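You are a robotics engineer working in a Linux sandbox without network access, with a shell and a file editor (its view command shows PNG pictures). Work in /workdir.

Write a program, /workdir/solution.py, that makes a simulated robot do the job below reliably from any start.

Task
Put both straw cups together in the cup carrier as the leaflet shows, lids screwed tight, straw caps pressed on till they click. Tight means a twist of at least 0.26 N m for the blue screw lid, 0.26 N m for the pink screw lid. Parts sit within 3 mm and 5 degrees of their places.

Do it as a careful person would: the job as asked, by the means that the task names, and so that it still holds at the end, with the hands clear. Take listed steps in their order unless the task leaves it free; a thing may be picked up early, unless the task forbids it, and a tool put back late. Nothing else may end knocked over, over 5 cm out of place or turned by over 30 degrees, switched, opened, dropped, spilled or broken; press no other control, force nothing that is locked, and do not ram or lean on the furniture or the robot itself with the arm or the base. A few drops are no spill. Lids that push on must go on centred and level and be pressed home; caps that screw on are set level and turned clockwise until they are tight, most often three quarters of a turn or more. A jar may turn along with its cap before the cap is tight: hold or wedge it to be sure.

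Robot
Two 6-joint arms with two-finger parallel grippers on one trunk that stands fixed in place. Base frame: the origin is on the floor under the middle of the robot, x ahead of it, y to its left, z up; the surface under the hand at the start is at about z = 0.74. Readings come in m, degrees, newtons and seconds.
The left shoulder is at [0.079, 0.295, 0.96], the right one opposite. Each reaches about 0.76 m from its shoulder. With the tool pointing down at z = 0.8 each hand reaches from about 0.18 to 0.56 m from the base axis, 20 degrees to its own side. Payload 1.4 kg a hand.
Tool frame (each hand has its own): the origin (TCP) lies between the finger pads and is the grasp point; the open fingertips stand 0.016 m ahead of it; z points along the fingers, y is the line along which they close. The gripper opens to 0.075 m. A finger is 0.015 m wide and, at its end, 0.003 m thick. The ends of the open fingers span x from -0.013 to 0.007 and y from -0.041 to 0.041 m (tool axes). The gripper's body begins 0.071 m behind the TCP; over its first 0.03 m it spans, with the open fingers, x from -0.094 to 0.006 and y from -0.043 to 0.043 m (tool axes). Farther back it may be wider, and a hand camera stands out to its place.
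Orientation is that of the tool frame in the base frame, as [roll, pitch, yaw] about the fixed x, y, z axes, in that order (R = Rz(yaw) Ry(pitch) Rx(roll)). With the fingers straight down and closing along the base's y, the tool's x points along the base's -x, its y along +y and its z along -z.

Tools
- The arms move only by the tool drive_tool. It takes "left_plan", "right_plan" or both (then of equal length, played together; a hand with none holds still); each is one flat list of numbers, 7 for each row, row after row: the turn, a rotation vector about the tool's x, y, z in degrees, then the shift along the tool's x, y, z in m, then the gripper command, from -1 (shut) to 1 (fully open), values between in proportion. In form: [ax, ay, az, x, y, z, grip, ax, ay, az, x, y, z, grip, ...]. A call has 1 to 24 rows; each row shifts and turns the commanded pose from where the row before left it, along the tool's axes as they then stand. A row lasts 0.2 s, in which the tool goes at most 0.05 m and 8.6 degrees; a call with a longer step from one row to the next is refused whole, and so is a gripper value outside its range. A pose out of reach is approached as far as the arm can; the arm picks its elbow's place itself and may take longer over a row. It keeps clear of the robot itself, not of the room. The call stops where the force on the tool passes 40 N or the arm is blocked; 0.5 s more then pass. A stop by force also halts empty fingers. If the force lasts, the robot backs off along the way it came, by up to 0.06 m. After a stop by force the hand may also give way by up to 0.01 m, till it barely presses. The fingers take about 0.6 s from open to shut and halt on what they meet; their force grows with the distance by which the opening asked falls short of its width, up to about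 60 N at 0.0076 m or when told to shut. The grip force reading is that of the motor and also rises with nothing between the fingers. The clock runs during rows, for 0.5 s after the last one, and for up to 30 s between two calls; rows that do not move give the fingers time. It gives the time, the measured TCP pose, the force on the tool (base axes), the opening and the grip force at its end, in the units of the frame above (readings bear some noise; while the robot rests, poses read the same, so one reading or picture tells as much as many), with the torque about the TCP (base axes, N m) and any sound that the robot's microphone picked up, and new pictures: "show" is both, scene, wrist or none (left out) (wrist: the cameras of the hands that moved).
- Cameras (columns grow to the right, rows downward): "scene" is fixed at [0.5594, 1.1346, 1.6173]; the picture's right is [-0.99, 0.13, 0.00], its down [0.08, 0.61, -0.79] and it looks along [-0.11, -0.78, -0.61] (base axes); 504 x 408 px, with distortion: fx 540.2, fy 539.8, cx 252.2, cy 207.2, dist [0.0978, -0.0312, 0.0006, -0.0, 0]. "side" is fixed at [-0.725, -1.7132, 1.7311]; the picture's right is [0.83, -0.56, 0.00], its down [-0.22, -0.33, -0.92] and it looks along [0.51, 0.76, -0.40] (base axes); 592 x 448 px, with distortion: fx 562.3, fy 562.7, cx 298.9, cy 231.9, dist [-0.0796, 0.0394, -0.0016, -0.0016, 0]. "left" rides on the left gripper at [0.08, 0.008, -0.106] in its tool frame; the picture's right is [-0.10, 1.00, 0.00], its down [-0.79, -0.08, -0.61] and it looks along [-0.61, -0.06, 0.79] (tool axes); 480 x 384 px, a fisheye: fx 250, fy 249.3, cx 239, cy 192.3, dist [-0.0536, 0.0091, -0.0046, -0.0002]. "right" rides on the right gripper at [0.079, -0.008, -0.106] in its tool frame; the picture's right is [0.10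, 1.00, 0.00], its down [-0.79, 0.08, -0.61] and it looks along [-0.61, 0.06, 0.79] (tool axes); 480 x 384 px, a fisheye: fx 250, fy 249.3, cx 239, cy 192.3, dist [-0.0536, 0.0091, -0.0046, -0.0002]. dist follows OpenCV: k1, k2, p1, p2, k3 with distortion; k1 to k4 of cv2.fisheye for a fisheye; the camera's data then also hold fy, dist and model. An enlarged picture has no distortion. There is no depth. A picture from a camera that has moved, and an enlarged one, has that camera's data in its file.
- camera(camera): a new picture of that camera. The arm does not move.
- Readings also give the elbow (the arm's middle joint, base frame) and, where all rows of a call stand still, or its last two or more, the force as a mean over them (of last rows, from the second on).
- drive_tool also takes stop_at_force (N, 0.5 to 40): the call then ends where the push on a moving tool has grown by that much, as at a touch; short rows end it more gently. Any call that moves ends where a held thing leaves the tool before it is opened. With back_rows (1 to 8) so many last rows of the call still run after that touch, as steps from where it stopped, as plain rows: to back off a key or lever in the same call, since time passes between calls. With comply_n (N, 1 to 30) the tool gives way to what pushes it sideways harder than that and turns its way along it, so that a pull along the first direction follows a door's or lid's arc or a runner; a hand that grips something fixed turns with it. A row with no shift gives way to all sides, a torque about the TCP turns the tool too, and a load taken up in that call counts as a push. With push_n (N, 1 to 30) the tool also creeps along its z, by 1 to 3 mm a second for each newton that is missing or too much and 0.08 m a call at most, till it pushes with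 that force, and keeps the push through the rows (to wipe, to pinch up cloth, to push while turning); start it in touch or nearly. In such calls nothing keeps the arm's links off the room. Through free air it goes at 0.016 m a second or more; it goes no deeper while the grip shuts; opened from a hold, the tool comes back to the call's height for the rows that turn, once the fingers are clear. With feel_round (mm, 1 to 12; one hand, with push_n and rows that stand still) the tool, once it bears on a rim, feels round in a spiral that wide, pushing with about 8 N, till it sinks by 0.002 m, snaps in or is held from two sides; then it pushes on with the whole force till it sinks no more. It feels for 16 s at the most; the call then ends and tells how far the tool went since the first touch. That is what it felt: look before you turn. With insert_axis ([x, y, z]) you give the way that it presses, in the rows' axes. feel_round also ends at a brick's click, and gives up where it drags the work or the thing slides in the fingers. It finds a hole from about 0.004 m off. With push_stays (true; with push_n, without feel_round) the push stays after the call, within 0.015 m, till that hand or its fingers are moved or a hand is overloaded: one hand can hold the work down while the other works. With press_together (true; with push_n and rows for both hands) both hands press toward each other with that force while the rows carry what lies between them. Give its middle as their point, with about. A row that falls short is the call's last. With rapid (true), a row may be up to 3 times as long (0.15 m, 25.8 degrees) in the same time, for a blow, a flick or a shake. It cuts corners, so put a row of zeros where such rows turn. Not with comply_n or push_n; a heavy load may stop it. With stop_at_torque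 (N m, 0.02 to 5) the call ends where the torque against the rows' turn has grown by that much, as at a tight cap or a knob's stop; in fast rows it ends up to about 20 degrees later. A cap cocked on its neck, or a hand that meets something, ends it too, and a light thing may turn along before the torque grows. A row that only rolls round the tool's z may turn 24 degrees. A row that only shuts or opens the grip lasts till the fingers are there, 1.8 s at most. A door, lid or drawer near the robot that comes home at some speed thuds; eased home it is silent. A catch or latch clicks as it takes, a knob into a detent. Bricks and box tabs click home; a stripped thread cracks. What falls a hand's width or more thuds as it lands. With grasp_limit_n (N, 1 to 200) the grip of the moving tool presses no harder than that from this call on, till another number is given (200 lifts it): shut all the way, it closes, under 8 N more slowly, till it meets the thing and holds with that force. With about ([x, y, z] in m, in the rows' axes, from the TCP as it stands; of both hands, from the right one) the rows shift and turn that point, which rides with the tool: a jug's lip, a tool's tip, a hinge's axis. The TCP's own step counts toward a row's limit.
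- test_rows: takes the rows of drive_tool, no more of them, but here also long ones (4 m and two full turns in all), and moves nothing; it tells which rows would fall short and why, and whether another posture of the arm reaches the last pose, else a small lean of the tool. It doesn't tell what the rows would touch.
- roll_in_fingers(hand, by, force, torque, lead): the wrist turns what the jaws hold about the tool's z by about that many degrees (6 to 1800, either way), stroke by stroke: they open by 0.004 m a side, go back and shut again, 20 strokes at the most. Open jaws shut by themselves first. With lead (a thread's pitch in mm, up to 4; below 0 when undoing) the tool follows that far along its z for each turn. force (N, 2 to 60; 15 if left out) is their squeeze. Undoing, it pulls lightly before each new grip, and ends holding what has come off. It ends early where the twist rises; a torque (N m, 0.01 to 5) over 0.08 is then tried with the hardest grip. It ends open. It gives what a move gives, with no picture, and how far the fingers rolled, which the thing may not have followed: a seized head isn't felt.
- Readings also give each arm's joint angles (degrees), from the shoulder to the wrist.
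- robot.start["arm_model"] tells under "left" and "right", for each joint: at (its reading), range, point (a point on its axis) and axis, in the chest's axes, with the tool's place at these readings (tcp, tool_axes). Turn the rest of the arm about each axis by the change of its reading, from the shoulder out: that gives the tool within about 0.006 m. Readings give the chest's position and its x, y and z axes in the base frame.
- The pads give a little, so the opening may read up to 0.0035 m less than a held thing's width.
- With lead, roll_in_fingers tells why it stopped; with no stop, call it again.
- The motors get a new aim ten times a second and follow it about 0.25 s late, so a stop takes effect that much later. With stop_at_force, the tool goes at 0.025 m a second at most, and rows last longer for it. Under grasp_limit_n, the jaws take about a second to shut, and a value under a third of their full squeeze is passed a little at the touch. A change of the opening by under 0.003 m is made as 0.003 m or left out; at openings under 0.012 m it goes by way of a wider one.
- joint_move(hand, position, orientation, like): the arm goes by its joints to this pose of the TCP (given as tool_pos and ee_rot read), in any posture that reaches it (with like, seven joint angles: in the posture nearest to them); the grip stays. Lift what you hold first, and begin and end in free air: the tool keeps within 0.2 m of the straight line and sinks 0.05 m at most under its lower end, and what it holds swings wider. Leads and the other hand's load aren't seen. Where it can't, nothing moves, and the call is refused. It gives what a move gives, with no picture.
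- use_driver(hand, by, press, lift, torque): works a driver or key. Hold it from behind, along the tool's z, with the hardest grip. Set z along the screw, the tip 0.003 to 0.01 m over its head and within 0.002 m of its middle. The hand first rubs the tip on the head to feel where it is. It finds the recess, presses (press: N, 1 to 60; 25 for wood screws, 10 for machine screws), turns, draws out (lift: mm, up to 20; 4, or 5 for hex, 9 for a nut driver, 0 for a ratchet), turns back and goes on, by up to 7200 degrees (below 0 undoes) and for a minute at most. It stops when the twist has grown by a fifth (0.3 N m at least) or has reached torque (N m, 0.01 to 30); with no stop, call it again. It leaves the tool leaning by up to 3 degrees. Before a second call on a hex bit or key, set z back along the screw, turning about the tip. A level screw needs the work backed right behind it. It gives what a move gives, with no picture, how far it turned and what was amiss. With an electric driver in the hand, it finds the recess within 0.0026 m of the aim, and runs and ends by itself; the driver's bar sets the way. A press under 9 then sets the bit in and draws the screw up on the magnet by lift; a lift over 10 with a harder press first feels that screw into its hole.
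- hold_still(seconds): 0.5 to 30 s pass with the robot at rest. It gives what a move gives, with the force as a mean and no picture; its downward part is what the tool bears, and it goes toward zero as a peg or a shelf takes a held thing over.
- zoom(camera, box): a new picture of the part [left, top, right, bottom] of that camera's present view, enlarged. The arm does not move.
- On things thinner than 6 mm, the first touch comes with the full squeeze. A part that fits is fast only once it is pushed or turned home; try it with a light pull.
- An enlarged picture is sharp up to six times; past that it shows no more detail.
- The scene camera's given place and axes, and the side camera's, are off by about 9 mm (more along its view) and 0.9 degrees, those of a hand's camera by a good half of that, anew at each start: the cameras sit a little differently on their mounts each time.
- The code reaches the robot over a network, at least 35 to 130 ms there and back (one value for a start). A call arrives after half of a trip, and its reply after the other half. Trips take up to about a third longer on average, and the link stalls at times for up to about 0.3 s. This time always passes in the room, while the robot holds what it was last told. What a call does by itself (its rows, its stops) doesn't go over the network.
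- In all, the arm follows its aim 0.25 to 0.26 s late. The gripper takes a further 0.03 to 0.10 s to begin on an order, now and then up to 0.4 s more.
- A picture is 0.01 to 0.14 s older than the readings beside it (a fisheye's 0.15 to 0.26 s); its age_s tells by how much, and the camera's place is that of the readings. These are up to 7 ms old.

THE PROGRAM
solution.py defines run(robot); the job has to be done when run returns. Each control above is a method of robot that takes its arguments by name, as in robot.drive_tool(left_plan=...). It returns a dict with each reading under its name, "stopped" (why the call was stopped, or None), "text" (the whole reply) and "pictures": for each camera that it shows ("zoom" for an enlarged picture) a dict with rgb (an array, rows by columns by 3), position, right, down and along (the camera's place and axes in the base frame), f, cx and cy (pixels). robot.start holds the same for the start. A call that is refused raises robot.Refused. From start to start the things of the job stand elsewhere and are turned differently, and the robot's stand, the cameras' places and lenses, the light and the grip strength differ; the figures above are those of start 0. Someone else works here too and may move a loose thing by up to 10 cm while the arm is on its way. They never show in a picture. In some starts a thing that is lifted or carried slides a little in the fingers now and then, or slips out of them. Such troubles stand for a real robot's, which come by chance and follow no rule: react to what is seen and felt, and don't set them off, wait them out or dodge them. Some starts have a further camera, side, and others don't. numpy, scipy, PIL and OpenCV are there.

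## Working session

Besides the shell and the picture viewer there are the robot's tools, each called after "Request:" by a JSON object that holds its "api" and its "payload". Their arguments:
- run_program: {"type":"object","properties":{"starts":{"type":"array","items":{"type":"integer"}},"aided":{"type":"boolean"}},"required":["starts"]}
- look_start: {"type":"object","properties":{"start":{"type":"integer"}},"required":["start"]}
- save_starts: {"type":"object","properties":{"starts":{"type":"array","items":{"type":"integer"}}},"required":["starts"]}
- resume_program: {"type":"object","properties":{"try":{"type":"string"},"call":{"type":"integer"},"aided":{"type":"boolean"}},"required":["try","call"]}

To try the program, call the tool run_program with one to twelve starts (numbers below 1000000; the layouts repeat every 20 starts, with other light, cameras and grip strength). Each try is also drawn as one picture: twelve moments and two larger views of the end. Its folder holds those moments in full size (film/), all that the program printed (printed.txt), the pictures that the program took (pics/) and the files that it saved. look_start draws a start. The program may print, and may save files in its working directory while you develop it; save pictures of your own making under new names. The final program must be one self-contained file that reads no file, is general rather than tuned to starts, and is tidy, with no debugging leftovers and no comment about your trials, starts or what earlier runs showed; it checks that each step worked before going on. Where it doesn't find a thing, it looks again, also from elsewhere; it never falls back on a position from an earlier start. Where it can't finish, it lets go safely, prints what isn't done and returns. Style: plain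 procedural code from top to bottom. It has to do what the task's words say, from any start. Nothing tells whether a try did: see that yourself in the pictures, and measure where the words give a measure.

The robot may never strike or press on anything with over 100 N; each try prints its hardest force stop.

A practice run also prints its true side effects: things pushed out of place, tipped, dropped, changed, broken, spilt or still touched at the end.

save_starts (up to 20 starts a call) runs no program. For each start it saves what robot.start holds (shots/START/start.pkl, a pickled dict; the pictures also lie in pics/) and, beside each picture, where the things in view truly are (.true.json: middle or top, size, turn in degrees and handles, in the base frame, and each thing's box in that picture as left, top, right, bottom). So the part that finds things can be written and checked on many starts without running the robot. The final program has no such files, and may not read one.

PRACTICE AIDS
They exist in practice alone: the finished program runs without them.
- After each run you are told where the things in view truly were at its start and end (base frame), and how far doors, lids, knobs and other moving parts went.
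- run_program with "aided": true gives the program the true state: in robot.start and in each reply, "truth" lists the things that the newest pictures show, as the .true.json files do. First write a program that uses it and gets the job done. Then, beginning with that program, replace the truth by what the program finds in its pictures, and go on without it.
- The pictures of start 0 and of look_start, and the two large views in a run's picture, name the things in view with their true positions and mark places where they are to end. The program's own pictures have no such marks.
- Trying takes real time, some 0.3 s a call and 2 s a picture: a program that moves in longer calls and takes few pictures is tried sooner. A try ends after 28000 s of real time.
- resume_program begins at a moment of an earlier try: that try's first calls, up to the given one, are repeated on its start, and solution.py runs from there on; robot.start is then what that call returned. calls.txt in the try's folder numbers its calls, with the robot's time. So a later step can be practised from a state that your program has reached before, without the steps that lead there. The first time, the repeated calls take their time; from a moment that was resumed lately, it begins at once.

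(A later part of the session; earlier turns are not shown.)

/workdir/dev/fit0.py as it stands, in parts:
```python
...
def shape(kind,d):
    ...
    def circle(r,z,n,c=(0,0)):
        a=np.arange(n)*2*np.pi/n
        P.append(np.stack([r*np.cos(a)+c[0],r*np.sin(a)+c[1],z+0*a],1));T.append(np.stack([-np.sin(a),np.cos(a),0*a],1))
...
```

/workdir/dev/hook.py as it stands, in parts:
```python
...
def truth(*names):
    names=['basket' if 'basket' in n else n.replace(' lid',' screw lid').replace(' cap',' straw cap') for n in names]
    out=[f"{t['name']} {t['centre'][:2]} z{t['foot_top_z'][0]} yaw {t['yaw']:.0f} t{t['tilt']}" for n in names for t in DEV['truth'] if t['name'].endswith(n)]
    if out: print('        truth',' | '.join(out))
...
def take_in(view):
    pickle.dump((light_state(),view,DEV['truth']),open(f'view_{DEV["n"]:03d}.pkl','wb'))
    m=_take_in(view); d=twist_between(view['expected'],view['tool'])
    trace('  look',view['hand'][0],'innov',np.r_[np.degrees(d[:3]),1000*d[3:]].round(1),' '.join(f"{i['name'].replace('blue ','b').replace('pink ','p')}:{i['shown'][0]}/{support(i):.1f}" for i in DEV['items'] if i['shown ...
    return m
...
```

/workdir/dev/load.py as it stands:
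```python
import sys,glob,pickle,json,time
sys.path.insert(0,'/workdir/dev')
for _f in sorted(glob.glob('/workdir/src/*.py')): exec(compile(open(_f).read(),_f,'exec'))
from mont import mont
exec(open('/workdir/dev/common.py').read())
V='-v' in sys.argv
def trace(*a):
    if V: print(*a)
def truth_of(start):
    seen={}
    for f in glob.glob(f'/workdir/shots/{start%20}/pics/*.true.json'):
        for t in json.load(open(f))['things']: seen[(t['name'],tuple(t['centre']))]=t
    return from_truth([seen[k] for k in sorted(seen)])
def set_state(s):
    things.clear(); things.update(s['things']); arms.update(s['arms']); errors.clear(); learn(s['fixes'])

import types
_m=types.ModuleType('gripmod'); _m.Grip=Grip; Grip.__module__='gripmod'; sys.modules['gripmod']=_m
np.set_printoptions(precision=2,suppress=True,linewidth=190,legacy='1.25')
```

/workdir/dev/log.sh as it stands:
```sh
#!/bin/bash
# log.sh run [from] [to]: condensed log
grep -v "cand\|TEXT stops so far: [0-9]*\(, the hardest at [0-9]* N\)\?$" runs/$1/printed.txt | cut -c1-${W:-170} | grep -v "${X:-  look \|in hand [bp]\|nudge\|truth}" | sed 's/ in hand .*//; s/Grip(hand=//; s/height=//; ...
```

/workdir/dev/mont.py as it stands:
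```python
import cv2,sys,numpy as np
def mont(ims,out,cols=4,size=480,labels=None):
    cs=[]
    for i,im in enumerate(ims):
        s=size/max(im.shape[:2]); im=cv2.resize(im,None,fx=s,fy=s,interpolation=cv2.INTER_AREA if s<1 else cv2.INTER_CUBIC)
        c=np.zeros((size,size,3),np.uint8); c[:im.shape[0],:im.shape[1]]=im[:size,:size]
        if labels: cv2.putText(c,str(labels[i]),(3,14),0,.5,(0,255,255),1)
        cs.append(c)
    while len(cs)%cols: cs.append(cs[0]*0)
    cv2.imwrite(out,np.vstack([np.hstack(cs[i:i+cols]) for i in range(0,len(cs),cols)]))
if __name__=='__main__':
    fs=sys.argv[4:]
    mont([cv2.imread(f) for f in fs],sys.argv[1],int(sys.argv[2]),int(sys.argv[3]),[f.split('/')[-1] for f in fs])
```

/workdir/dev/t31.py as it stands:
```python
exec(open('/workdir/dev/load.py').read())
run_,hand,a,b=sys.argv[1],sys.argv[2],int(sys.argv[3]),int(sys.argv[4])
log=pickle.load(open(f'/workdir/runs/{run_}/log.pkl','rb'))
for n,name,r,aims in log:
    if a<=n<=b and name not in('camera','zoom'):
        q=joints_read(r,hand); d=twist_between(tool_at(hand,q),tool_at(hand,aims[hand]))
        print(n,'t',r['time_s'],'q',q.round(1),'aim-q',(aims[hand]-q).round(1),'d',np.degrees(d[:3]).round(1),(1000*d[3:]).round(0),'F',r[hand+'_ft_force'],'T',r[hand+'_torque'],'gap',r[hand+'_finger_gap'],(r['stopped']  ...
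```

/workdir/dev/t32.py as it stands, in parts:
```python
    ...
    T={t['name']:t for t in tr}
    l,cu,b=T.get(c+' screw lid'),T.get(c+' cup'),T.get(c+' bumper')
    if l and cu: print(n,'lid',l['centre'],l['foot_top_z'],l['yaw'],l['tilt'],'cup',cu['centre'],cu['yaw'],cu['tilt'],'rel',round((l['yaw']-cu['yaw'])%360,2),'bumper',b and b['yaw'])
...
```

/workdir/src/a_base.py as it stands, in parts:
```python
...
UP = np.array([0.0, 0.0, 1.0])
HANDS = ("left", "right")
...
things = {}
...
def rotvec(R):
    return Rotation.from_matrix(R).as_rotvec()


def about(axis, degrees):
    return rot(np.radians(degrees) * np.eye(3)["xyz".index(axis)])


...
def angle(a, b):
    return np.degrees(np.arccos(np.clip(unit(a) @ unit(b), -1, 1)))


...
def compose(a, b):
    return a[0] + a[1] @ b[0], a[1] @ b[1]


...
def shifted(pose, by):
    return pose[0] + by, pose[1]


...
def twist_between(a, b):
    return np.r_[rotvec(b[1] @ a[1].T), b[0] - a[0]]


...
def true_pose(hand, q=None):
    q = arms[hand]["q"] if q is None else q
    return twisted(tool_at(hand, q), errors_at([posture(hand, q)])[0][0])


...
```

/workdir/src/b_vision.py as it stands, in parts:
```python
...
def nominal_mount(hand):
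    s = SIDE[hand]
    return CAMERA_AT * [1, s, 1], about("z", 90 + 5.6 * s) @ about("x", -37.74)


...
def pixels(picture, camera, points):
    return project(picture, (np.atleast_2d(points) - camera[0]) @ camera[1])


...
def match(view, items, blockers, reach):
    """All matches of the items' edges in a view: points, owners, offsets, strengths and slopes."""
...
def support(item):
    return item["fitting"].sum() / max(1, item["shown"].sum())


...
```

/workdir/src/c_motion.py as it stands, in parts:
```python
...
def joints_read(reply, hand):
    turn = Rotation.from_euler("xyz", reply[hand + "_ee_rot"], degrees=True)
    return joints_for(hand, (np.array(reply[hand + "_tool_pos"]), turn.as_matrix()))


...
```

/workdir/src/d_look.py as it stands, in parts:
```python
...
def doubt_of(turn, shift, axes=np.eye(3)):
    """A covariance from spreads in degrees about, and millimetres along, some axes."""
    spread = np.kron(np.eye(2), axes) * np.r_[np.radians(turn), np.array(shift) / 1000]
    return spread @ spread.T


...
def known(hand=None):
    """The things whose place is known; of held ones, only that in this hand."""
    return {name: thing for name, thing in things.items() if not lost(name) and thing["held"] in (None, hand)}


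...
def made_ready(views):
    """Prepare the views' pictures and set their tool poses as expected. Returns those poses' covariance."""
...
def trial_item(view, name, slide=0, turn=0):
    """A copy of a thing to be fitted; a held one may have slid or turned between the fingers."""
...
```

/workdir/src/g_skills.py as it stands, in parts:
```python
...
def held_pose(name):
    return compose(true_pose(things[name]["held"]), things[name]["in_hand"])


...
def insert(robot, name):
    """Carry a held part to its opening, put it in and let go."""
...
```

```bash
cd /workdir; ls runs/013_start5 runs/012_start5 | head -30; grep -n "stopped\|blocked" runs/01[0-3]_start5/printed.txt | head; grep -v "cand" runs/013_start5/printed.txt | cut -c1-200 | head -70
```

```text
runs/012_start5:
calls.txt
film
film.png
log.pkl
look_185.jpg
look_196.jpg
look_199.jpg
look_201.jpg
look_207.jpg
look_212.jpg
look_217.jpg
look_222.jpg
look_227.jpg
look_234.jpg
look_238.jpg
look_243.jpg
look_247.jpg
look_249.jpg
look_251.jpg
look_254.jpg
look_263.jpg
look_266.jpg
look_268.jpg
look_276.jpg
look_281.jpg
look_286.jpg
look_291.jpg
look_294.jpg
look_300.jpg
[186 227s]   look r innov [-0.4 -0.1 -0.1 -0.5  0.4  0.7] carrier:163/1.0 bbumper:23/1.0 bcup:194/0.7 pbumper:56/0.4 pcup:71/0.6 pstraw:85/0.9 bcap:41/0.8 plid:126/0.6 stand:41/0.9 
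[191 233s] pressed F [ 3.1  0.8 28.3] T [0.04 0.08 0.02] rel -121.0 cup 157.0 0 bumper 42.0 0 [0.453, -0.193, 0.761] [0.452, -0.14, 0.748] -90.0
[193 235s] loosen 30 F [-0.8 -0.9 28.5] T [ 0.   -0.12 -0.11] rel -94.0 cup 159.0 0 bumper 43.0 0 [0.453, -0.193, 0.761] [0.452, -0.14, 0.748] -90.0
[195 237s] free cw F [ 3.5  1.1 26.5] T [0.06 0.   0.12] rel -108.0 cup 159.0 0 bumper 43.0 0 [0.453, -0.193, 0.761] [0.452, -0.14, 0.748] -90.0
[197 239s] free cw F [ 0.6  0.  26.9] T [ 0.11 -0.08  0.05] rel -122.0 cup 158.0 0 bumper 43.0 0 [0.453, -0.193, 0.761] [0.452, -0.14, 0.748] -90.0
[199 241s] lean 0 -14 F [-1.2 -1.5 29.4] T [ 0.31 -0.05  0.18] rel -134.0 cup 157.0 0 bumper 42.0 0 [0.453, -0.193, 0.761] [0.452, -0.14, 0.748] -90.0
[201 243s] lean 0 -22 F [-1.4 -1.3 28.1] T [ 0.34 -0.08  0.41] rel -136.0 cup 152.0 0 bumper 40.0 0 [0.453, -0.193, 0.761] [0.452, -0.14, 0.748] -90.0
[203 245s] lean 0 -30 F [-1.8 -1.7 27.7] T [ 0.33 -0.03  0.4 ] rel -136.0 cup 145.0 0 bumper 38.0 0 [0.453, -0.193, 0.761] [0.452, -0.14, 0.748] -90.0
[205 247s] undo 10 F [ 4.1  1.2 26.6] T [-0.24  0.02 -0.29] rel -137.0 cup 150.0 0 bumper 40.0 0 [0.453, -0.193, 0.761] [0.452, -0.14, 0.748] -90.0
[207 248s] undo 20 F [ 3.1  1.  27.6] T [ 0.    0.13 -0.14] rel -128.0 cup 153.0 0 bumper 42.0 0 [0.453, -0.192, 0.761] [0.452, -0.14, 0.748] -90.0
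[209 251s] lean x1.5 -24 F [ 0.9 -1.9 29.1] T [0.36 0.36 0.34] rel -135.0 cup 148.0 1 bumper 39.0 0 [0.453, -0.193, 0.761] [0.452, -0.14, 0.748] -90.0
[211 252s] lean x1.5 -32 F [ 0.4 -2.9 30.7] T [0.36 0.36 0.49] rel -137.0 cup 143.0 1 bumper 37.0 1 [0.453, -0.193, 0.761] [0.452, -0.14, 0.748] -90.0
[213 254s] lean x1.5 -40 F [ 0.5 -1.8 29. ] T [0.38 0.23 0.53] rel -137.0 cup 136.0 1 bumper 35.0 0 [0.453, -0.193, 0.761] [0.452, -0.14, 0.748] -90.0
[215 256s] undo 10 F [ 2.1 -0.7 26.7] T [ 0.06  0.18 -0.07] rel -138.0 cup 142.0 1 bumper 37.0 0 [0.453, -0.192, 0.761] [0.452, -0.14, 0.748] -90.0
[217 258s] undo 20 F [ 5.3 -0.2 26.7] T [ 0.14  0.34 -0.31] rel -137.0 cup 150.0 1 bumper 42.0 1 [0.453, -0.19, 0.761] [0.452, -0.14, 0.748] -90.0
[219 260s] lean x3 -34 F [ 1.6 -1.9 30.3] T [0.39 0.37 0.33] rel -137.0 cup 140.0 2 bumper 36.0 1 [0.453, -0.193, 0.761] [0.452, -0.14, 0.748] -90.0
[221 262s] lean x3 -42 F [ 1.7 -2.6 29.3] T [0.36 0.27 0.54] rel -137.0 cup 134.0 3 bumper 34.0 1 [0.453, -0.193, 0.761] [0.452, -0.14, 0.748] -90.0
[223 264s] lean x3 -50 F [ 1.5 -1.5 29.5] T [0.38 0.17 0.5 ] rel -138.0 cup 126.0 3 bumper 31.0 1 [0.453, -0.193, 0.761] [0.452, -0.14, 0.748] -90.0
[225 266s] undo 10 F [ 4.1 -0.2 27.9] T [ 0.26  0.26 -0.15] rel -138.0 cup 132.0 3 bumper 35.0 1 [0.454, -0.192, 0.761] [0.452, -0.14, 0.748] -90.0
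[227 267s] undo 20 F [ 5.4 -0.7 28.1] T [ 0.19  0.28 -0.42] rel -138.0 cup 140.0 3 bumper 40.0 1 [0.455, -0.191, 0.761] [0.452, -0.14, 0.748] -90.0
[229 269s] lean x-3 -44 F [-2.8  0.6 29.8] T [ 0.08 -0.49  0.34] rel -137.0 cup 132.0 1 bumper 38.0 1 [0.455, -0.191, 0.761] [0.452, -0.14, 0.748] -90.0
[231 271s] lean x-3 -52 F [-3.1  0.1 28.8] T [ 0.   -0.58  0.36] rel -138.0 cup 125.0 1 bumper 36.0 0 [0.455, -0.191, 0.761] [0.452, -0.14, 0.748] -90.0
[233 273s] lean x-3 -60 F [-0.9  1.  29.6] T [-0.01 -0.4   0.37] rel -138.0 cup 117.0 0 bumper 34.0 0 [0.455, -0.191, 0.761] [0.452, -0.14, 0.748] -90.0
[235 275s] undo 10 F [ 0.9  1.6 28.3] T [-0.34 -0.15 -0.13] rel -138.0 cup 124.0 1 bumper 38.0 0 [0.453, -0.191, 0.761] [0.452, -0.14, 0.748] -90.0
[237 277s] undo 20 F [ 3.3  2.  27.7] T [-0.39 -0.18 -0.4 ] rel -138.0 cup 132.0 1 bumper 41.0 0 [0.453, -0.191, 0.761] [0.451, -0.14, 0.748] -90.0
[239 279s] lean y3 -54 F [ 3.   1.3 29.6] T [-0.07  0.3   0.3 ] rel -137.0 cup 122.0 3 bumper 35.0 2 [0.453, -0.194, 0.762] [0.451, -0.14, 0.748] -90.0
[241 280s] lean y3 -62 F [ 1.   0.  29.3] T [-0.21  0.21  0.34] rel -138.0 cup 115.0 1 bumper 30.0 0 [0.455, -0.194, 0.761] [0.451, -0.14, 0.748] -90.0
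[243 282s] lean y3 -70 F [-0.1  0.3 28.3] T [-0.18  0.14  0.36] rel -138.0 cup 108.0 1 bumper 27.0 0 [0.455, -0.194, 0.761] [0.451, -0.14, 0.748] -90.0
[245 284s] undo 10 F [ 3.7  1.7 28.9] T [-0.25  0.14 -0.17] rel -138.0 cup 114.0 2 bumper 31.0 0 [0.454, -0.193, 0.761] [0.451, -0.14, 0.748] -90.0
[247 286s] undo 20 F [ 4.2  1.6 26.9] T [-0.31  0.1  -0.34] rel -137.0 cup 122.0 2 bumper 37.0 1 [0.453, -0.191, 0.761] [0.451, -0.14, 0.748] -90.0
[249 288s] lean y-3 -64 F [-2.1 -4.6 29.3] T [ 0.54 -0.38  0.6 ] rel -138.0 cup 114.0 3 bumper 34.0 1 [0.453, -0.191, 0.762] [0.451, -0.14, 0.748] -90.0
[251 290s] lean y-3 -72 F [-0.9 -2.4 30.2] T [ 0.55 -0.4   0.43] rel -138.0 cup 106.0 4 bumper 32.0 2 [0.453, -0.191, 0.762] [0.451, -0.14, 0.748] -90.0
[253 292s] lean y-3 -80 F [-2.  -2.7 29.6] T [ 0.5  -0.37  0.44] rel -138.0 cup 98.0 4 bumper 29.0 2 [0.453, -0.191, 0.762] [0.451, -0.14, 0.748] -90.0
[255 293s] undo 10 F [-0.6 -1.6 24. ] T [ 0.28 -0.31 -0.13] rel -138.0 cup 104.0 3 bumper 32.0 1 [0.454, -0.192, 0.761] [0.451, -0.14, 0.748] -90.0
[257 295s] undo 20 F [ 1.4 -1.8 26.3] T [ 0.37 -0.28 -0.4 ] rel -138.0 cup 112.0 3 bumper 37.0 1 [0.455, -0.193, 0.761] [0.451, -0.14, 0.748] -90.0
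[259 297s] lean x4.5 -74 F [ 1.5 -2.7 30.3] T [0.32 0.12 0.43] rel -138.0 cup 103.0 4 bumper 33.0 2 [0.454, -0.193, 0.762] [0.451, -0.14, 0.748] -90.0
[261 299s] lean x4.5 -82 F [ 0.1 -2.1 29.7] T [0.35 0.04 0.35] rel -138.0 cup 95.0 4 bumper 29.0 1 [0.453, -0.194, 0.762] [0.451, -0.14, 0.748] -90.0
[263 301s] lean x4.5 -90 F [ 0.2 -2.  27.4] T [0.31 0.01 0.49] rel -138.0 cup 88.0 3 bumper 25.0 1 [0.452, -0.194, 0.761] [0.451, -0.14, 0.748] -90.0
[265 303s] undo 10 F [ 4.7 -0.3 27.9] T [ 0.22  0.15 -0.13] rel -139.0 cup 94.0 3 bumper 28.0 1 [0.453, -0.193, 0.761] [0.451, -0.14, 0.748] -90.0
[267 304s] undo 20 F [ 4.5 -0.5 26. ] T [ 0.25  0.13 -0.32] rel -138.0 cup 102.0 3 bumper 34.0 0 [0.455, -0.191, 0.761] [0.451, -0.14, 0.748] -90.0
[271 309s] end F [-0.7  0.1 -1.5] T [ 0.02 -0.05 -0.05] rel -138.0 cup 104.0 0 bumper 33.0 0 [0.451, -0.192, 0.761] [0.449, -0.14, 0.748] -90.0
[271 309s] real 806
```

```bash
cd /workdir; cat dev/t29.py; cat dev/common.py; X="cand" W=230 dev/log.sh 019_start40 | sed -n '/plan pink bumper/,/align pink bumper/p;/plan pink cup/,/align pink cup/p' | head -60
```

```text
exec(open('/workdir/dev/load.py').read())
def trace(*a): pass
def load_view(path):
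    st,v,tr=pickle.load(open(path,'rb')); st=pickle.loads(st); things.clear(); things.update(st['things']); arms.update(st['arms']); errors.clear(); errors.update(st['errors'])
    return v,tr
def marked(v,k,items,size=480,crop=None):
    pic=v['pictures'][k]; cam=compose(v['tool'],v['mount'])
    P,own,off,st,sl=match(dict(v,pictures=[pic]),items,[],2)
    h,w=pic['rgb'].shape[:2]; c,r=crop or (np.array([w,h])/2,max(h,w)/2); sc=size/2/r
    M=np.array([[sc,0,size/2-c[0]*sc],[0,sc,size/2-c[1]*sc]]); im=cv2.warpAffine(pic['rgb'][:,:,::-1].copy(),M,(size,size),flags=cv2.INTER_CUBIC)
    for u,o,g in zip(pixels(pic,cam,P),off,st): cv2.circle(im,tuple(np.round((M@[*u,1])*16).astype(int)),18,(0,255,0) if g>0 and abs(o)<1 else (255,0,0),-1,cv2.LINE_AA,4)
    return im[::-1,::-1].copy()
if __name__=='__main__':
    tiles=[]
    for n in sys.argv[2:]:
        v,tr=load_view(f'{sys.argv[1]}/view_{int(n):03d}.pkl'); t0=time.time(); m=take_in(v)
        print(n,f'{time.time()-t0:.2f}s',' '.join(f"{i['name']}:{i['shown'][0]}/{support(i):.1f}" for i in v['items'] if i['shown'][0]>=20),m)
        tiles.append(marked(v,len(v['pictures'])-1,v['items'],400))
    mont(tiles,'/workdir/v/s.jpg',4,400)
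np.set_printoptions(precision=2,suppress=True,linewidth=170,legacy='1.25')
def init_arms(r):
    errors.clear();things.clear()
    for h in HANDS:
        q=joints_read(r,h)
        arms[h]=dict(q=q,aim=q+SAG,lag=np.zeros(6),travel=np.zeros(6),mount=nominal_mount(h),balance=np.ones(3,np.float32),gap=.075,grip=1.)
def from_truth(truth):
    out={}
    for t in truth:
        n=t['name']; kind=n.split()[-1]; c=np.array(t['centre'])
        if kind not in (*PROFILE,'carrier','stand','leaflet'): continue
        col=n.split()[0] if n[:4] in COLOURS else 'wood' if kind=='stand' else 'white'
        R=about('z',t['yaw']); p=np.array([c[0],c[1],t['foot_top_z'][0]])
        if kind=='cap' and t['tilt']>45: R=R@about('y',-90); p=c-R[:,2]*.012
        if kind=='leaflet': p=p+R@[0,-.0965,0]; R=R@about('x',60)
        if kind=='stand': R=R
        name=f'{col} {kind}' if col in COLOURS else kind
        if kind=='basket': name='pink basket' if 'blue basket' in out else 'blue basket'
        out[name]=dict(kind=kind,colour=col,pose=(p,R),on='stand' if kind=='straw' else None,held=None,lost=False)
        out[name]['doubt']=freedom(out[name],.5,.5)
    if 'stand' not in out:
        for t in out.values(): t['on']=None
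    return out
def draw(pic,camera,items,sc=2):
    im=cv2.resize(pic['rgb'][:,:,::-1],None,fx=sc,fy=sc,interpolation=cv2.INTER_CUBIC)
    for o in items:
        W=edges_of(o,camera[0])[0]; ok=~hidden(W,camera[0],items)&((W-camera[0])@camera[1][:,2]>.02)
        for u in pixels(pic,camera,W[ok]):
            if 0<=u[0]<pic['rgb'].shape[1]-1 and 0<=u[1]<pic['rgb'].shape[0]-1 and ('free' not in pic or pic['free'][int(u[1]+.5),int(u[0]+.5)]): cv2.circle(im,tuple(np.round(((u+.5)*sc-.5)*16).astype(int)),14,(0,255,255) if o.get('held') else (0,255,0),-1,cv2.LINE_AA,4)
    return im
[47 67s] plan pink bumper 0.2 'right', 0.025, tilt=20) 15 None
[51 77s]   look r innov [-0.7 -0.1 -0.   2.8 -0.5 -0.6] stand:99/1.0 bbasket:77/0.5 bstraw:82/0.8 pbumper:292/0.7 pbasket:17/0.8 pstraw:66/0.8 
[54 80s]   look r innov [-0.2 -0.  -0.5 -0.6 -0.3  0.5] stand:87/0.9 bbasket:49/0.8 bstraw:65/0.8 pbumper:147/0.7 pbasket:11/0.6 pstraw:77/0.8 
[61 87s]   
[61 87s]   look r innov [ 0.   0.   0.3 -0.5  0.7 -0.9] carrier:18/0.9 stand:100/1.0 bbasket:69/0.6 bstraw:79/0.8 pbumper:220/0.6 pbasket:24/0.8 pstraw:83/0.8 
[64 90s]   
[64 90s]   look r innov [-0.5 -0.1 -0.3 -2.9 -2.4 -0.4] stand:28/0.9 bbumper:97/0.5 bcup:16/1.0 bcap:32/1.0 pbumper:166/0.7 pcup:64/1.0 pcap:16/0.9 MISSING {'carrier': 224}
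pink bumper: its place is not where it was
[66 92s]   
[66 92s]   look r innov [-0.1  0.2  0.1 -0.4 -0.  -0.2] stand:35/0.9 bcup:23/0.9 bcap:40/0.9 pbumper:109/0.7 pcup:81/0.8 
[69 95s]   look r innov [ 0.1  0.4  0.3 -3.3  1.3  1. ] stand:60/0.7 bstraw:83/0.9 bcap:40/1.0 pbumper:163/0.7 pcup:38/0.9 pbasket:93/0.3 pcap:52/0.5 
[72 97s]   
[72 97s]   look r innov [ 0.2 -0.2 -0.2  0.5  0.6 -1.1] carrier:230/0.8 stand:31/0.8 bbumper:62/0.8 bcup:18/1.0 bbasket:14/0.9 bcap:37/1.0 pbumper:171/0.6 pcup:64/1.0 pcap:15/0.9 
[72 97s] align pink bumper [-6.42 -5.27 13.42] 1.0
[122 145s] plan pink cup 0.0 'left', 0.066, tilt=10) -30 None
[125 150s]   look l innov [-0.1  0.2 -0.3 -1.7 -0.1  0.8] carrier:173/0.9 stand:74/0.7 bbumper:60/0.6 bcup:114/0.7 bbasket:143/0.9 bstraw:49/1.0 pbumper:41/0.7 pcup:370/0.8 plid:105/0.7 pstraw:30/0.7 pcap:62/0.5 MISSING {'pink bas
[128 153s]   look l innov [-0.   0.   0.1 -0.1  0.5  0.5] carrier:163/0.9 stand:39/0.9 bbumper:60/0.7 bcup:116/0.7 bbasket:100/0.9 bstraw:18/1.0 pcup:173/0.9 pbasket:18/0.8 plid:23/0.6 pstraw:14/0.8 pcap:62/0.5 
[134 159s]   
[134 159s]   look l innov [ 0.   0.1  0.1 -0.2  0.7 -0.3] carrier:179/0.9 stand:15/0.9 bbumper:60/0.6 bcup:114/0.7 bbasket:133/0.9 bstraw:18/1.0 pbumper:36/0.7 pcup:243/0.9 pbasket:26/0.8 plid:87/0.7 pstraw:11/1.0 pcap:62/0.5 
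[137 163s]   
[137 163s]   look l innov [0.3 0.1 1.4 2.2 3.6 0.8] bcup:121/0.2 bstraw:48/0.1 pcup:219/0.7 plid:25/0.0 pstraw:111/0.2 MISSING {'carrier': 288, 'stand': 90, 'blue bumper': 58, 'pink bumper': 128, 'pink cap': 38, 'blue cup': 121, '
pink cup: its place is not where it was
[139 165s]   
[139 165s]   look l innov [-0.4 -0.2 -1.6 -0.8 -3.8 -0.6] pcup:134/0.7 plid:19/0.8 pcap:39/0.5 
[142 167s]   
[142 167s]   look l innov [-0.3 -0.1 -0.2 -0.1 -1.8 -1.2] carrier:227/0.8 stand:77/0.9 bbumper:39/0.5 bcup:41/0.6 pbumper:108/0.6 pcup:213/0.8 plid:26/1.0 pcap:37/0.6 MISSING {'blue straw': 47}
[142 167s] align pink cup [1.17 1.33 2.37] 0.4
```

```bash
cd /workdir; cat > dev/t29.py <<'E'
exec(open('/workdir/dev/load.py').read())
_fit=fit; LAST={}
def fit(views,doubt,items,*a):
    r=_fit(views,doubt,items,*a); LAST['items']=items
    if V and len(items)>1:
        d=twist_between(views[0]['expected'],views[0]['tool']); print('   fit',a[0],np.r_[np.degrees(d[:3]),1000*d[3:]].round(1),'prior',np.r_[np.degrees(np.diag(doubt)[:3]**.5),1000*np.diag(doubt)[3:]**.5].round(1),brief(items))
    return r
def brief(items): return ' '.join(f"{i['name'].replace('blue ','b').replace('pink ','p')}:{i['shown'][0]}/{support(i):.1f}" for i in items if i['shown'][0]>=15)
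def load_view(path):
    st,v,tr=pickle.load(open(path,'rb')); set_state(st); v.setdefault('other',np.zeros((0,4)))
    return v,tr
def marked(v,k,items,size=480,crop=None):
    pic=v['pictures'][k]; cam=compose(v['tool'],v['mount'])
    P,own,off,st,sl=match(dict(v,pictures=[pic]),items,[],2)
    h,w=pic['rgb'].shape[:2]; c,r=crop or (np.array([w,h])/2,max(h,w)/2); sc=size/2/r
    M=np.array([[sc,0,size/2-c[0]*sc],[0,sc,size/2-c[1]*sc]]); im=cv2.warpAffine(pic['rgb'][:,:,::-1].copy(),M,(size,size),flags=cv2.INTER_CUBIC)
    for u,o,g in zip(pixels(pic,cam,P),off,st): cv2.circle(im,tuple(np.round((M@[*u,1])*16).astype(int)),18,(0,255,0) if g>0 and abs(o)<1 else (255,0,0),-1,cv2.LINE_AA,4)
    return im[::-1,::-1].copy()
if __name__=='__main__' and sys.argv[0].endswith('t29.py'):
    tiles=[]
    for n in [a for a in sys.argv[2:] if a[0]!='-']:
        v,tr=load_view(f'/workdir/runs/{sys.argv[1]}/view_{int(n.rstrip("zb")):03d}.pkl'); t0=time.time(); m=take_in(v)
        items=[trial_item(v,k) for k in known(v['hand']) if k!='leaflet']
        print(n,f'{time.time()-t0:.2f}s',brief(LAST['items']),m)
        if n[-1]!='z': tiles.append(marked(v,0,items,480))
        if n[-1] in 'zb': tiles.append(marked(v,len(v['pictures'])-1,items,480))
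    mont(tiles,'/workdir/v/s.jpg',min(3,len(tiles)),480)
E
python3 dev/t29.py 019_start40 64 137 125 -v
```

```text
   in hand pink bumper 0.68 [170] 0 -25
   fit 7 [-0.5 -0.1 -0.4 -2.  -0.2 -0.8] prior [0.8 0.8 0.7 3.8 3.8 3.3] carrier:224/0.1 stand:29/0.9 bbumper:57/0.9 bcup:16/1.0 bcap:32/1.0 pbumper:166/0.7 pcup:64/1.0 pcap:16/0.9
   fit 7 [-0.5 -0.1 -0.3 -2.9 -2.4 -0.4] prior [0.8 0.8 0.7 3.8 3.8 3.3] stand:28/0.9 bbumper:97/0.5 bcup:16/1.0 bcap:32/1.0 pbumper:166/0.7 pcup:64/1.0 pcap:16/0.9
64 0.42s stand:28/0.9 bbumper:97/0.5 bcup:16/1.0 bcap:32/1.0 pbumper:166/0.7 pcup:64/1.0 pcap:16/0.9 {'carrier': 224}
   in hand pink cup 0.76 [200] 0 0
   fit 7 [-0.1  0.4  2.  -0.   1.9  2.6] prior [0.4 0.3 0.4 1.8 1.7 1.9] carrier:287/0.0 stand:89/0.0 bbumper:59/0.1 bcup:62/0.4 bstraw:19/0.2 pbumper:128/0.1 pcup:199/0.8 plid:19/0.0 pstraw:82/0.3 pcap:38/0.0
   fit 16 [-0.2  0.5  2.1  0.2  2.   2.6] prior [0.4 0.3 0.4 1.8 1.7 1.9] carrier:288/0.0 stand:90/0.0 bbumper:58/0.1 bcup:61/0.4 bstraw:19/0.2 pbumper:128/0.1 pcup:199/0.8 plid:18/0.0 pstraw:83/0.3 pcap:38/0.0
   fit 16 [0.3 0.1 1.4 2.2 3.6 0.8] prior [0.4 0.3 0.4 1.8 1.7 1.9] bcup:121/0.2 bstraw:48/0.1 pcup:219/0.7 plid:25/0.0 pstraw:111/0.2
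137 0.46s bcup:121/0.2 bstraw:48/0.1 pcup:219/0.7 plid:25/0.0 pstraw:111/0.2 {'carrier': 288, 'stand': 90, 'blue bumper': 58, 'pink bumper': 128, 'pink cap': 38, 'blue cup': 121, 'blue straw': 48, 'pink lid': 25, 'pink straw': 111}
   fit 7 [-0.1  0.2 -0.2 -1.7 -0.1  0.8] prior [0.3 0.4 0.4 1.7 1.8 1.7] carrier:173/0.9 stand:74/0.7 bbumper:60/0.6 bcup:114/0.7 bbasket:143/0.9 bstraw:49/1.0 pbumper:40/0.7 pcup:370/0.8 pbasket:146/0.2 plid:104/0.7 pstraw:30/0.7 pcap:62/0.5
   fit 7 [-0.1  0.2 -0.3 -1.7 -0.1  0.8] prior [0.3 0.4 0.4 1.7 1.8 1.7] carrier:173/0.9 stand:74/0.7 bbumper:60/0.6 bcup:114/0.7 bbasket:143/0.9 bstraw:49/1.0 pbumper:41/0.7 pcup:370/0.8 plid:105/0.7 pstraw:30/0.7 pcap:62/0.5
125 0.30s carrier:173/0.9 stand:74/0.7 bbumper:60/0.6 bcup:114/0.7 bbasket:143/0.9 bstraw:49/1.0 pbumper:41/0.7 pcup:370/0.8 plid:105/0.7 pstraw:30/0.7 pcap:62/0.5 {'pink basket': 146}
```

View /workdir/v/s.jpg

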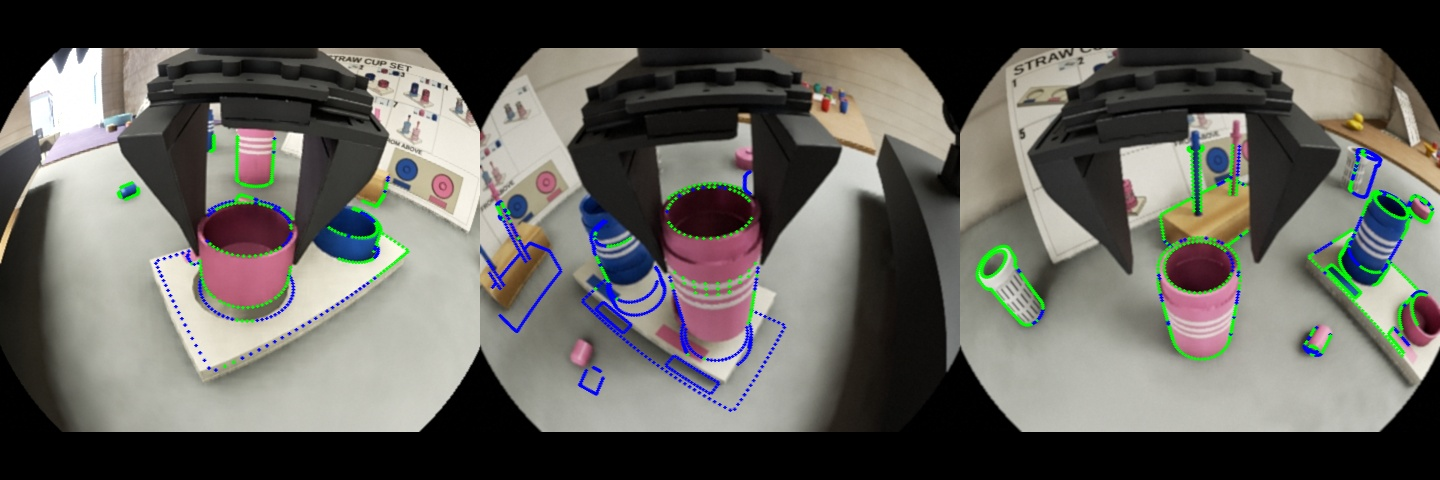

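```bash
cd /workdir; python3 - <<'P'
exec(open('/workdir/dev/load.py').read())
for run_ in ('019_start40','019_start45'):
    log=pickle.load(open(f'/workdir/runs/{run_}/log.pkl','rb'))
    last=None
    for n,name,r,aims in log:
        if name=='camera' and last is not None:
            if 'left_tool_pos' not in r: print(n,r.keys()); break
            for h in HANDS:
                d=joints_read(r,h)-joints_read(last,h)
                if abs(d).max()>.15: print(run_,n,h,d.round(2),r['time_s']-last['time_s'])
        if 'left_tool_pos' in r and name not in('camera','zoom'): last=r
P
python3 dev/t31.py 019_start40 left 131 140 | cut -c1-150;  python3 dev/t29.py 019_start40 61 -v | tail -3
```

```text
2 dict_keys(['stopped', 'taken'])
2 dict_keys(['stopped', 'taken'])
131 t 157.8 q [-25.9  58.5  55.2  60.5  -0.4  -4.6] aim-q [ 0.1  0.7  0.1 -0.   0.5  0.5] d [0.7 0.5 0.6] [-1.  3. -6.] F [-2.5, 0.5, 1.6] T [-0.05, 0
132 t 159.4 q [-26.   57.4  51.   66.1  -0.3  -4.5] aim-q [ 0.2 -1.3 -0.8  0.6  0.  -0.1] d [-0.6 -1.4  0.1] [ 4. -0. 14.] F [3.1, -0.9, -1.8] T [-0.0
135 t 163.1 q [-54.3  50.   55.2  66.9  -1.5  -6.7] aim-q [ 0.4  1.7 -1.6  0.9  0.4  0.2] d [1.1 0.4 0.6] [ 3.  2. -7.] F [-7.7, 9.7, -2.9] T [-0.06, 
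138 t 165.3 q [-54.2  51.3  50.8  70.7  -1.7  -6.8] aim-q [-0.2 -2.   1.1 -0.6  0.2  0. ] d [-1.1 -1.  -0.2] [-1. -1. 10.] F [-3.6, 4.4, -1.7] T [-0.0
140 t 167.2 q [-53.5  54.1  53.7  67.5  -1.1  -6.8] aim-q [ 0.  -0.8  0.7 -0.4  0.4 -0.4] d [-0.2 -0.6 -0.3] [1. 1. 4.] F [0.0, -1.6, 1.5] T [0.02, 0.
   in hand pink bumper 0.58 [220] 0 -25
   fit 7 [ 0.   0.   0.3 -0.5  0.7 -0.9] prior [0.1 0.3 0.2 1.2 0.6 1.2] carrier:18/0.9 stand:100/1.0 bbasket:69/0.6 bstraw:79/0.8 pbumper:220/0.6 pbasket:24/0.8 pstraw:83/0.8
61 0.34s carrier:18/0.9 stand:100/1.0 bbasket:69/0.6 bstraw:79/0.8 pbumper:220/0.6 pbasket:24/0.8 pstraw:83/0.8 {}
```

```bash
cd /workdir; python3 - <<'P'
exec(open('/workdir/dev/load.py').read())
for run_ in ('019_start40','019_start45'):
    out=[]
    for f in sorted(glob.glob(f'/workdir/runs/{run_}/view_*.pkl')):
        s,v,tr=pickle.load(open(f,'rb')); p=v['raw'][0]
        cam=compose(v['read'],nominal_mount(v['hand'])); R=np.c_[p['right'],p['down'],p['along']]
        out.append((int(f[-7:-4]),v['hand'],1000*(p['position']-cam[0])@v['read'][1],np.degrees(rotvec(R@cam[1].T))@v['read'][1],p.get('age_s')))
    for h in HANDS:
        a=np.median([o[2] for o in out if o[1]==h],0); b=np.median([o[3] for o in out if o[1]==h],0); print(run_,h,a,b)
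        for o in out:
            if o[1]==h and (abs(o[2]-a).max()>.5 or abs(o[3]-b).max()>.2): print('  ',o[0],o[2]-a,o[3]-b,o[4])
print(p.keys())
P
sed -n '133,137p' runs/019_start40/calls.txt; grep -n "^\[13[3-6] " runs/019_start40/printed.txt | cut -c1-200
```

```text
019_start40 left [ 0.42 -0.25 -0.47] [ 0.04  0.02 -0.04]
   137 [ 1.13 -0.07  1.7 ] [ 0.14  0.67 -0.01] 0.217
   163 [0.14 0.53 0.37] [ 0.02  0.01 -0.01] 0.212
   224 [-0.04  0.04  0.81] [0.05 0.05 0.05] 0.23
   227 [0.1  0.53 0.21] [0.02 0.01 0.05] 0.211
   295 [ 0.12  0.96 -0.23] [-0.07  0.01 -0.01] 0.217
019_start40 right [0.42 0.09 0.13] [-0.02  0.04 -0.01]
   246 [ 0.56 -0.14  0.01] [ 0.09  0.01 -0.01] 0.202
   341 [-0.3  -0.21 -0.84] [ 0.03 -0.13 -0.04] 0.194
   384 [-0.19  0.69 -0.06] [ 0.03 -0.01  0.05] 0.196
019_start45 left [ 0.18  0.32 -0.25] [-0.02 -0.08 -0.04]
019_start45 right [0.05 0.19 0.4 ] [ 0.05 -0.03 -0.02]
   44 [0.19 0.57 0.13] [-0.03 -0.09  0.01] 0.192
   64 [-0.08  0.53  0.05] [ 0.06 -0.01  0.  ] 0.191
   114 [-0.12  0.61 -0.07] [ 0.   -0.09 -0.  ] 0.211
   281 [ 0.09 -0.7   0.23] [-0.08  0.1   0.  ] 0.194
   295 [ 0.33 -0.64  0.19] [-0.11  0.06  0.05] 0.211
   311 [ 0.13 -0.68  0.03] [-0.04  0.13  0.03] 0.203
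   330 [ 0.1  -0.62 -0.14] [-0.09  0.11  0.  ] 0.208
dict_keys(['position', 'right', 'down', 'along', 'f', 'cx', 'cy', 'fy', 'dist', 'model', 'age_s', 'rgb'])
133 159.5 s camera
134 159.6 s zoom
135 163.1 s drive_tool
136 163.2 s camera
137 163.3 s zoom
155:[134 159s]    in hand pink cup 0.86 [243] 0 0
156:[134 159s]   look l innov [ 0.   0.1  0.1 -0.2  0.7 -0.3] carrier:179/0.9 stand:15/0.9 bbumper:60/0.6 bcup:114/0.7 bbasket:133/0.9 bstraw:18/1.0 pbumper:36/0.7 pcup:243/0.9 pbasket:26/0.8 plid:87/
```

```bash
cd /workdir; cat > dev/t34.py <<'E'
exec(open('/workdir/dev/t29.py').read())
v,tr=load_view('/workdir/runs/019_start40/view_134.pkl'); take_in(v)
class R:
    def drive_tool(s,**kw):
        for k,x in kw.items(): print(k); print(np.reshape(x,(-1,7))*[1,1,1,1000,1000,1000,1])
        raise SystemExit
insert(R(),'pink cup')
E
python3 dev/t34.py; python3 dev/t29.py 019_start40 137b; ls runs/019_start40/pics | sed -n 1,3p
```

```text
left_plan
[[  0.38   1.91   0.25   1.31  -0.65  -2.    -1.  ]
 [  0.28   0.04   0.29  -3.9   -1.27 -33.5   -1.  ]
 [  0.17  -2.52   2.17 -10.59 -16.45 -28.83  -1.  ]
 [  0.75  -1.3    5.28  -6.59 -41.68  -3.7   -1.  ]
 [  0.84  -1.22   5.28  -6.5  -42.17  -3.71  -1.  ]
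 [  0.83  -2.74   5.31  -9.12 -42.67 -17.33  -1.  ]
 [  1.17  -0.91   5.26  -5.31 -43.05  -4.83  -1.  ]
 [  1.36   0.53   5.23  -0.56 -43.4   -0.68  -1.  ]
 [  1.11   6.31   1.44  27.79 -14.83  21.6   -1.  ]
 [ -0.42  -0.03  -0.59   4.89   2.93  33.35  -1.  ]
 [ -0.23  -0.03  -0.34   4.45   0.57  16.36  -1.  ]
 [  0.     0.     0.     0.     0.     0.    -1.  ]
 [  0.     0.     0.     0.     0.     0.    -1.  ]]
137b 0.42s bcup:121/0.2 bstraw:48/0.1 pcup:219/0.7 plid:25/0.0 pstraw:111/0.2 {'carrier': 288, 'stand': 90, 'blue bumper': 58, 'pink bumper': 128, 'pink cap': 38, 'blue cup': 121, 'blue straw': 48, 'pink lid': 25, 'pink straw': 111}
000_left.json
000_left.png
000_right.json
```

View /workdir/v/s.jpg

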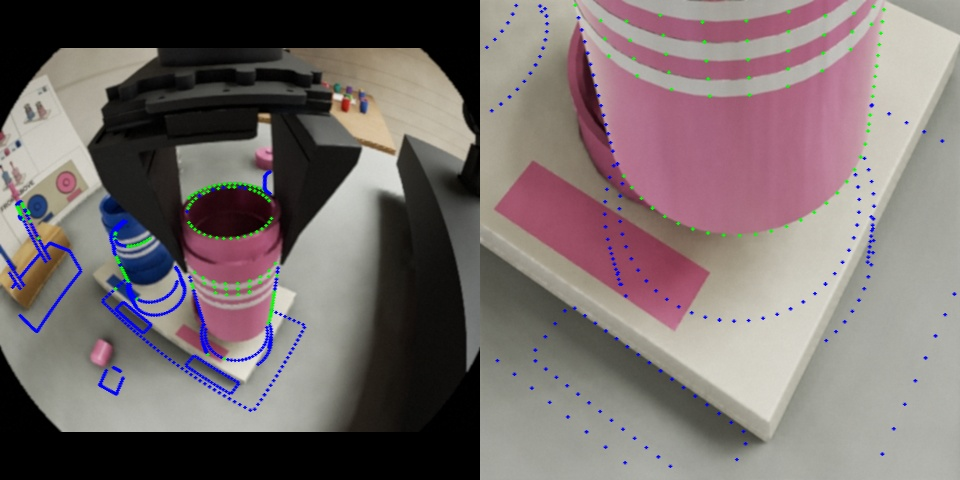

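```bash
cd /workdir; cat > dev/t34.py <<'E'
exec(open('/workdir/dev/t29.py').read())
for n in (134,137,139,142):
    v,tr=load_view(f'/workdir/runs/019_start40/view_{n}.pkl')
    print(n,'believed',1000*held_pose('pink cup')[0],[(t['centre'],t['foot_top_z'],t['tilt']) for t in tr if t['name']=='pink cup'],[p['age_s'] for p in v['raw']])
v,tr=load_view(f'/workdir/runs/019_start40/view_137.pkl')
for k in (0,1):
    w=dict(v,raw=v['raw'][k:k+1]); w.pop('pictures',None); d=made_ready([w]); best=None
    for rx in (-6,0,6):
      for dz in (0,.02):
        w['tool']=w['expected']=(w['read'][0]+dz*UP,w['read'][1]); w['tool']=w['expected']=compose(shifted(true_pose('left'),dz*UP),(np.zeros(3),about('y',rx)))
        items=[trial_item(w,n) for n in known() if n!='leaflet']
        _fit([w],doubt_of([4]*3,[20]*3),items,22,[trial_item(w,'pink cup')])
        sc=sum(i['fitting'][0] for i in items)/sum(i['shown'][0] for i in items)
        t=twist_between(true_pose('left'),w['tool']); print(k,rx,dz,round(sc,2),np.degrees(t[:3])@w['tool'][1],1000*t[3:])
E
python3 dev/t34.py
```

```text
134 believed [490.7   84.46 767.14] [([0.486, 0.09, 0.813], [0.766, 0.861], 0)] [0.228, 0.219]
137 believed [325.37 -91.89 807.01] [([0.313, -0.071, 0.835], [0.786, 0.883], 3)] [0.217, 0.217]
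139 believed [328.29 -88.08 816.42] [([0.326, -0.091, 0.863], [0.815, 0.91], 1)] [0.205]
142 believed [329.7  -80.77 781.07] [([0.329, -0.083, 0.828], [0.78, 0.875], 1)] [0.226, 0.203]
0 -6 0 0.11 [ -5.06 -22.05  -4.41] [  2.81  -0.42 -21.14]
0 -6 0.02 0.14 [ 8.36 -6.5  -0.95] [12.66 16.96 46.63]
0 0 0 0.4 [ 4.88 10.86 -0.82] [ 4.68  7.78 15.01]
0 0 0.02 0.12 [-2.61 -9.06 -3.02] [-1.33  0.14 14.93]
0 6 0 0.41 [ 4.8  10.84 -0.82] [ 4.62  7.83 15.04]
0 6 0.02 0.35 [ 6.08 13.02 -1.23] [ 9.52  3.79 23.02]
1 -6 0 0.05 [-0.92 -8.97  1.66] [ 0.28  4.19 19.28]
1 -6 0.02 0.07 [ -4.91  -5.1  -11.41] [-25.86  21.42 118.08]
1 0 0 0.14 [ 2.23  2.6  -0.01] [-15.43  11.91  44.98]
1 0 0.02 0.06 [ 2.59  2.81 -0.24] [  2.22   8.01 -18.7 ]
1 6 0 0.24 [  2.59 -16.87   3.53] [-21.05  64.65 -29.22]
1 6 0.02 0.26 [-0.88 14.31 -0.3 ] [-3.26  2.05 43.38]
```

```bash
cd /workdir; cat > dev/t35.py <<'E'
exec(open('/workdir/dev/t29.py').read())
# map error of one thing over the views of a run
run_,name,a,b=sys.argv[1],sys.argv[2],int(sys.argv[3]),int(sys.argv[4])
tn={'carrier':'cup carrier','stand':'straw stand'}.get(name,name.replace(' lid',' screw lid').replace(' cap',' straw cap'))
T=None
for f in sorted(glob.glob(f'/workdir/runs/{run_}/view_*.pkl')):
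    n=int(f[-7:-4])
    if not a<=n<=b: continue
    v,tr=load_view(f); t=things[name]; p0=t['pose']; d0=np.diag(t['doubt'])**.5; take_in(v); p=t['pose']
    T=([x for x in tr if x['name']==tn] or [T])[0]; it=[i for i in LAST['items'] if i['name']==name]
    yaw=lambda R: round(np.degrees(np.arctan2(R[1,0],R[0,0])),1)
    print(n,v['hand'][0],'before',1000*p0[0],yaw(p0[1]),'sd',np.r_[np.degrees(d0[:3]),1000*d0[3:]].round(1),'after',1000*p[0],yaw(p[1]),round(angle(p[1][:,2],UP),1),brief(it),'| true',T and (T['centre'][:2],T['foot_top_z'][0],T['yaw'],T['tilt']))
E
python3 dev/t35.py 019_start40 carrier 19 75 | tr -s ' '; python3 dev/t35.py 019_start40 'blue lid' 298 325 | tr -s ' '
```

```text
19 l before [379.32 -90.82 740.21] 170.1 sd [0. 0. 0.5 1. 1. 0.1] after [379.32 -90.82 740.21] 170.1 0.0 | true ([0.38, -0.088], 0.74, 172.0, 0)
21 l before [379.32 -90.82 740.21] 170.1 sd [0. 0. 0.5 1. 1. 0.1] after [379.32 -90.82 740.21] 170.1 0.0 | true ([0.38, -0.088], 0.74, 172.0, 0)
27 l before [379.32 -90.82 740.21] 170.1 sd [0. 0. 0.5 1. 1. 0.1] after [379.32 -90.82 740.21] 170.1 0.0 | true ([0.38, -0.088], 0.74, 172.0, 0)
30 l before [379.32 -90.82 740.21] 170.1 sd [0. 0. 0.5 1. 1. 0.1] after [380.32 -91.92 740.21] 170.4 0.0 carrier:278/0.9 | true ([0.38, -0.088], 0.74, 172.0, 0)
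36 l before [380.32 -91.92 740.21] 170.4 sd [0. 0. 0.2 0.4 0.5 0.1] after [380.92 -91.46 740.25] 170.5 0.0 carrier:274/0.9 | true ([0.38, -0.088], 0.74, 172.0, 0)
39 l before [380.92 -91.46 740.25] 170.5 sd [0. 0. 0.1 0.3 0.3 0.2] after [381.9 -92.09 740.19] 170.6 0.0 carrier:277/0.9 | true ([0.38, -0.088], 0.74, 172.0, 0)
42 l before [381.9 -92.09 740.19] 170.6 sd [0. 0. 0.7 0.7 0.7 0.2] after [381.39 -92.02 740.02] 170.8 0.0 carrier:251/1.0 | true ([0.38, -0.088], 0.74, 172.0, 0)
47 l before [381.39 -92.02 740.02] 170.8 sd [0. 0. 1.5 1.5 1.5 0.2] after [381.15 -92.09 740.13] 170.9 0.0 carrier:285/0.9 | true ([0.38, -0.088], 0.74, 172.0, 0)
51 r before [381.15 -92.09 740.13] 170.9 sd [0. 0. 0.1 0.2 0.2 0.2] after [381.15 -92.09 740.13] 170.9 0.0 | true ([0.38, -0.088], 0.74, 172.0, 0)
54 r before [381.15 -92.09 740.13] 170.9 sd [0. 0. 0.1 0.2 0.2 0.2] after [381.15 -92.09 740.13] 170.9 0.0 | true ([0.38, -0.088], 0.74, 172.0, 0)
61 r before [381.15 -92.09 740.13] 170.9 sd [0. 0. 0.1 0.2 0.2 0.2] after [380.94 -91.89 740.17] 170.7 0.0 carrier:18/0.9 | true ([0.38, -0.088], 0.74, 172.0, 0)
64 r before [380.94 -91.89 740.17] 170.7 sd [0. 0. 0.1 0.2 0.4 0.2] after [380.94 -91.89 740.17] 170.7 0.0 | true ([0.38, -0.088], 0.74, 172.0, 0)
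66 r before [380.94 -91.89 740.17] 170.7 sd [0. 0. 1.5 1.5 1.5 0.2] after [380.94 -91.89 740.17] 170.7 0.0 | true ([0.38, -0.088], 0.74, 172.0, 0)
69 r before [380.94 -91.89 740.17] 170.7 sd [0. 0. 1.5 1.5 1.5 0.2] after [380.94 -91.89 740.17] 170.7 0.0 | true ([0.38, -0.088], 0.74, 172.0, 0)
72 r before [376.94 -90.23 740.07] 169.8 sd [0. 0. 5.2 3.4 3.4 0.1] after [376.8 -89.83 740.38] 169.7 0.0 carrier:230/0.8 | true ([0.38, -0.088], 0.74, 172.0, 0)
298 l before [607.06 432.22 767.58] 0.1 sd [0. 0. 0. 1.6 1.6 0.3] after [430.24 -96.29 865.01] -60.9 0.9 blid:170/0.7 | true ([0.43, -0.094], 0.864, 145.0, 1)
302 l before [430.24 -96.29 865.01] -60.9 sd [0. 0. 0. 1.6 1.6 0.3] after [432.96 -97.64 859.36] -59.2 0.2 blid:169/0.7 | true ([0.433, -0.095], 0.858, 147.0, 0)
306 l before [432.96 -97.64 859.36] -59.2 sd [0. 0. 0. 1.6 1.6 0.3] after [431.6 -97.44 849.39] -59.0 0.7 blid:168/0.6 | true ([0.431, -0.094], 0.845, 147.0, 1)
311 l before [433.55 -99.35 836.53] 0.0 sd [2. 2. 0. 2. 2. 2.] after [432.78 -98.28 836.35] 0.0 0.7 blid:215/0.8 | true ([0.432, -0.096], 0.836, 147.0, 0)
315 r before [432.78 -98.28 836.35] 0.0 sd [0.3 0.3 0. 0.3 0.3 0.3] after [432.7 -98.34 836.52] 0.0 0.7 blid:214/0.6 | true ([0.432, -0.096], 0.836, 147.0, 0)
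318 r before [432.7 -98.34 836.52] 0.0 sd [0.3 0.3 0. 0.2 0.2 0.2] after [432.38 -98.18 836.61] 0.0 0.6 blid:89/0.8 | true ([0.432, -0.096], 0.836, 147.0, 0)
322 r before [432.38 -98.18 836.61] 0.0 sd [0.2 0.2 0. 1.5 1.5 0.2] after [432.15 -98.86 872.13] 0.1 1.2 blid:165/0.7 | true ([0.432, -0.097], 0.871, 147.0, 0)
325 r before [432.15 -98.86 872.13] 0.1 sd [0.2 0.2 0. 1.5 1.5 0.2] after [435.21 -98.86 866.59] 75.1 1.3 blid:170/0.5 | true ([0.435, -0.097], 0.865, -138.0, 1)
```

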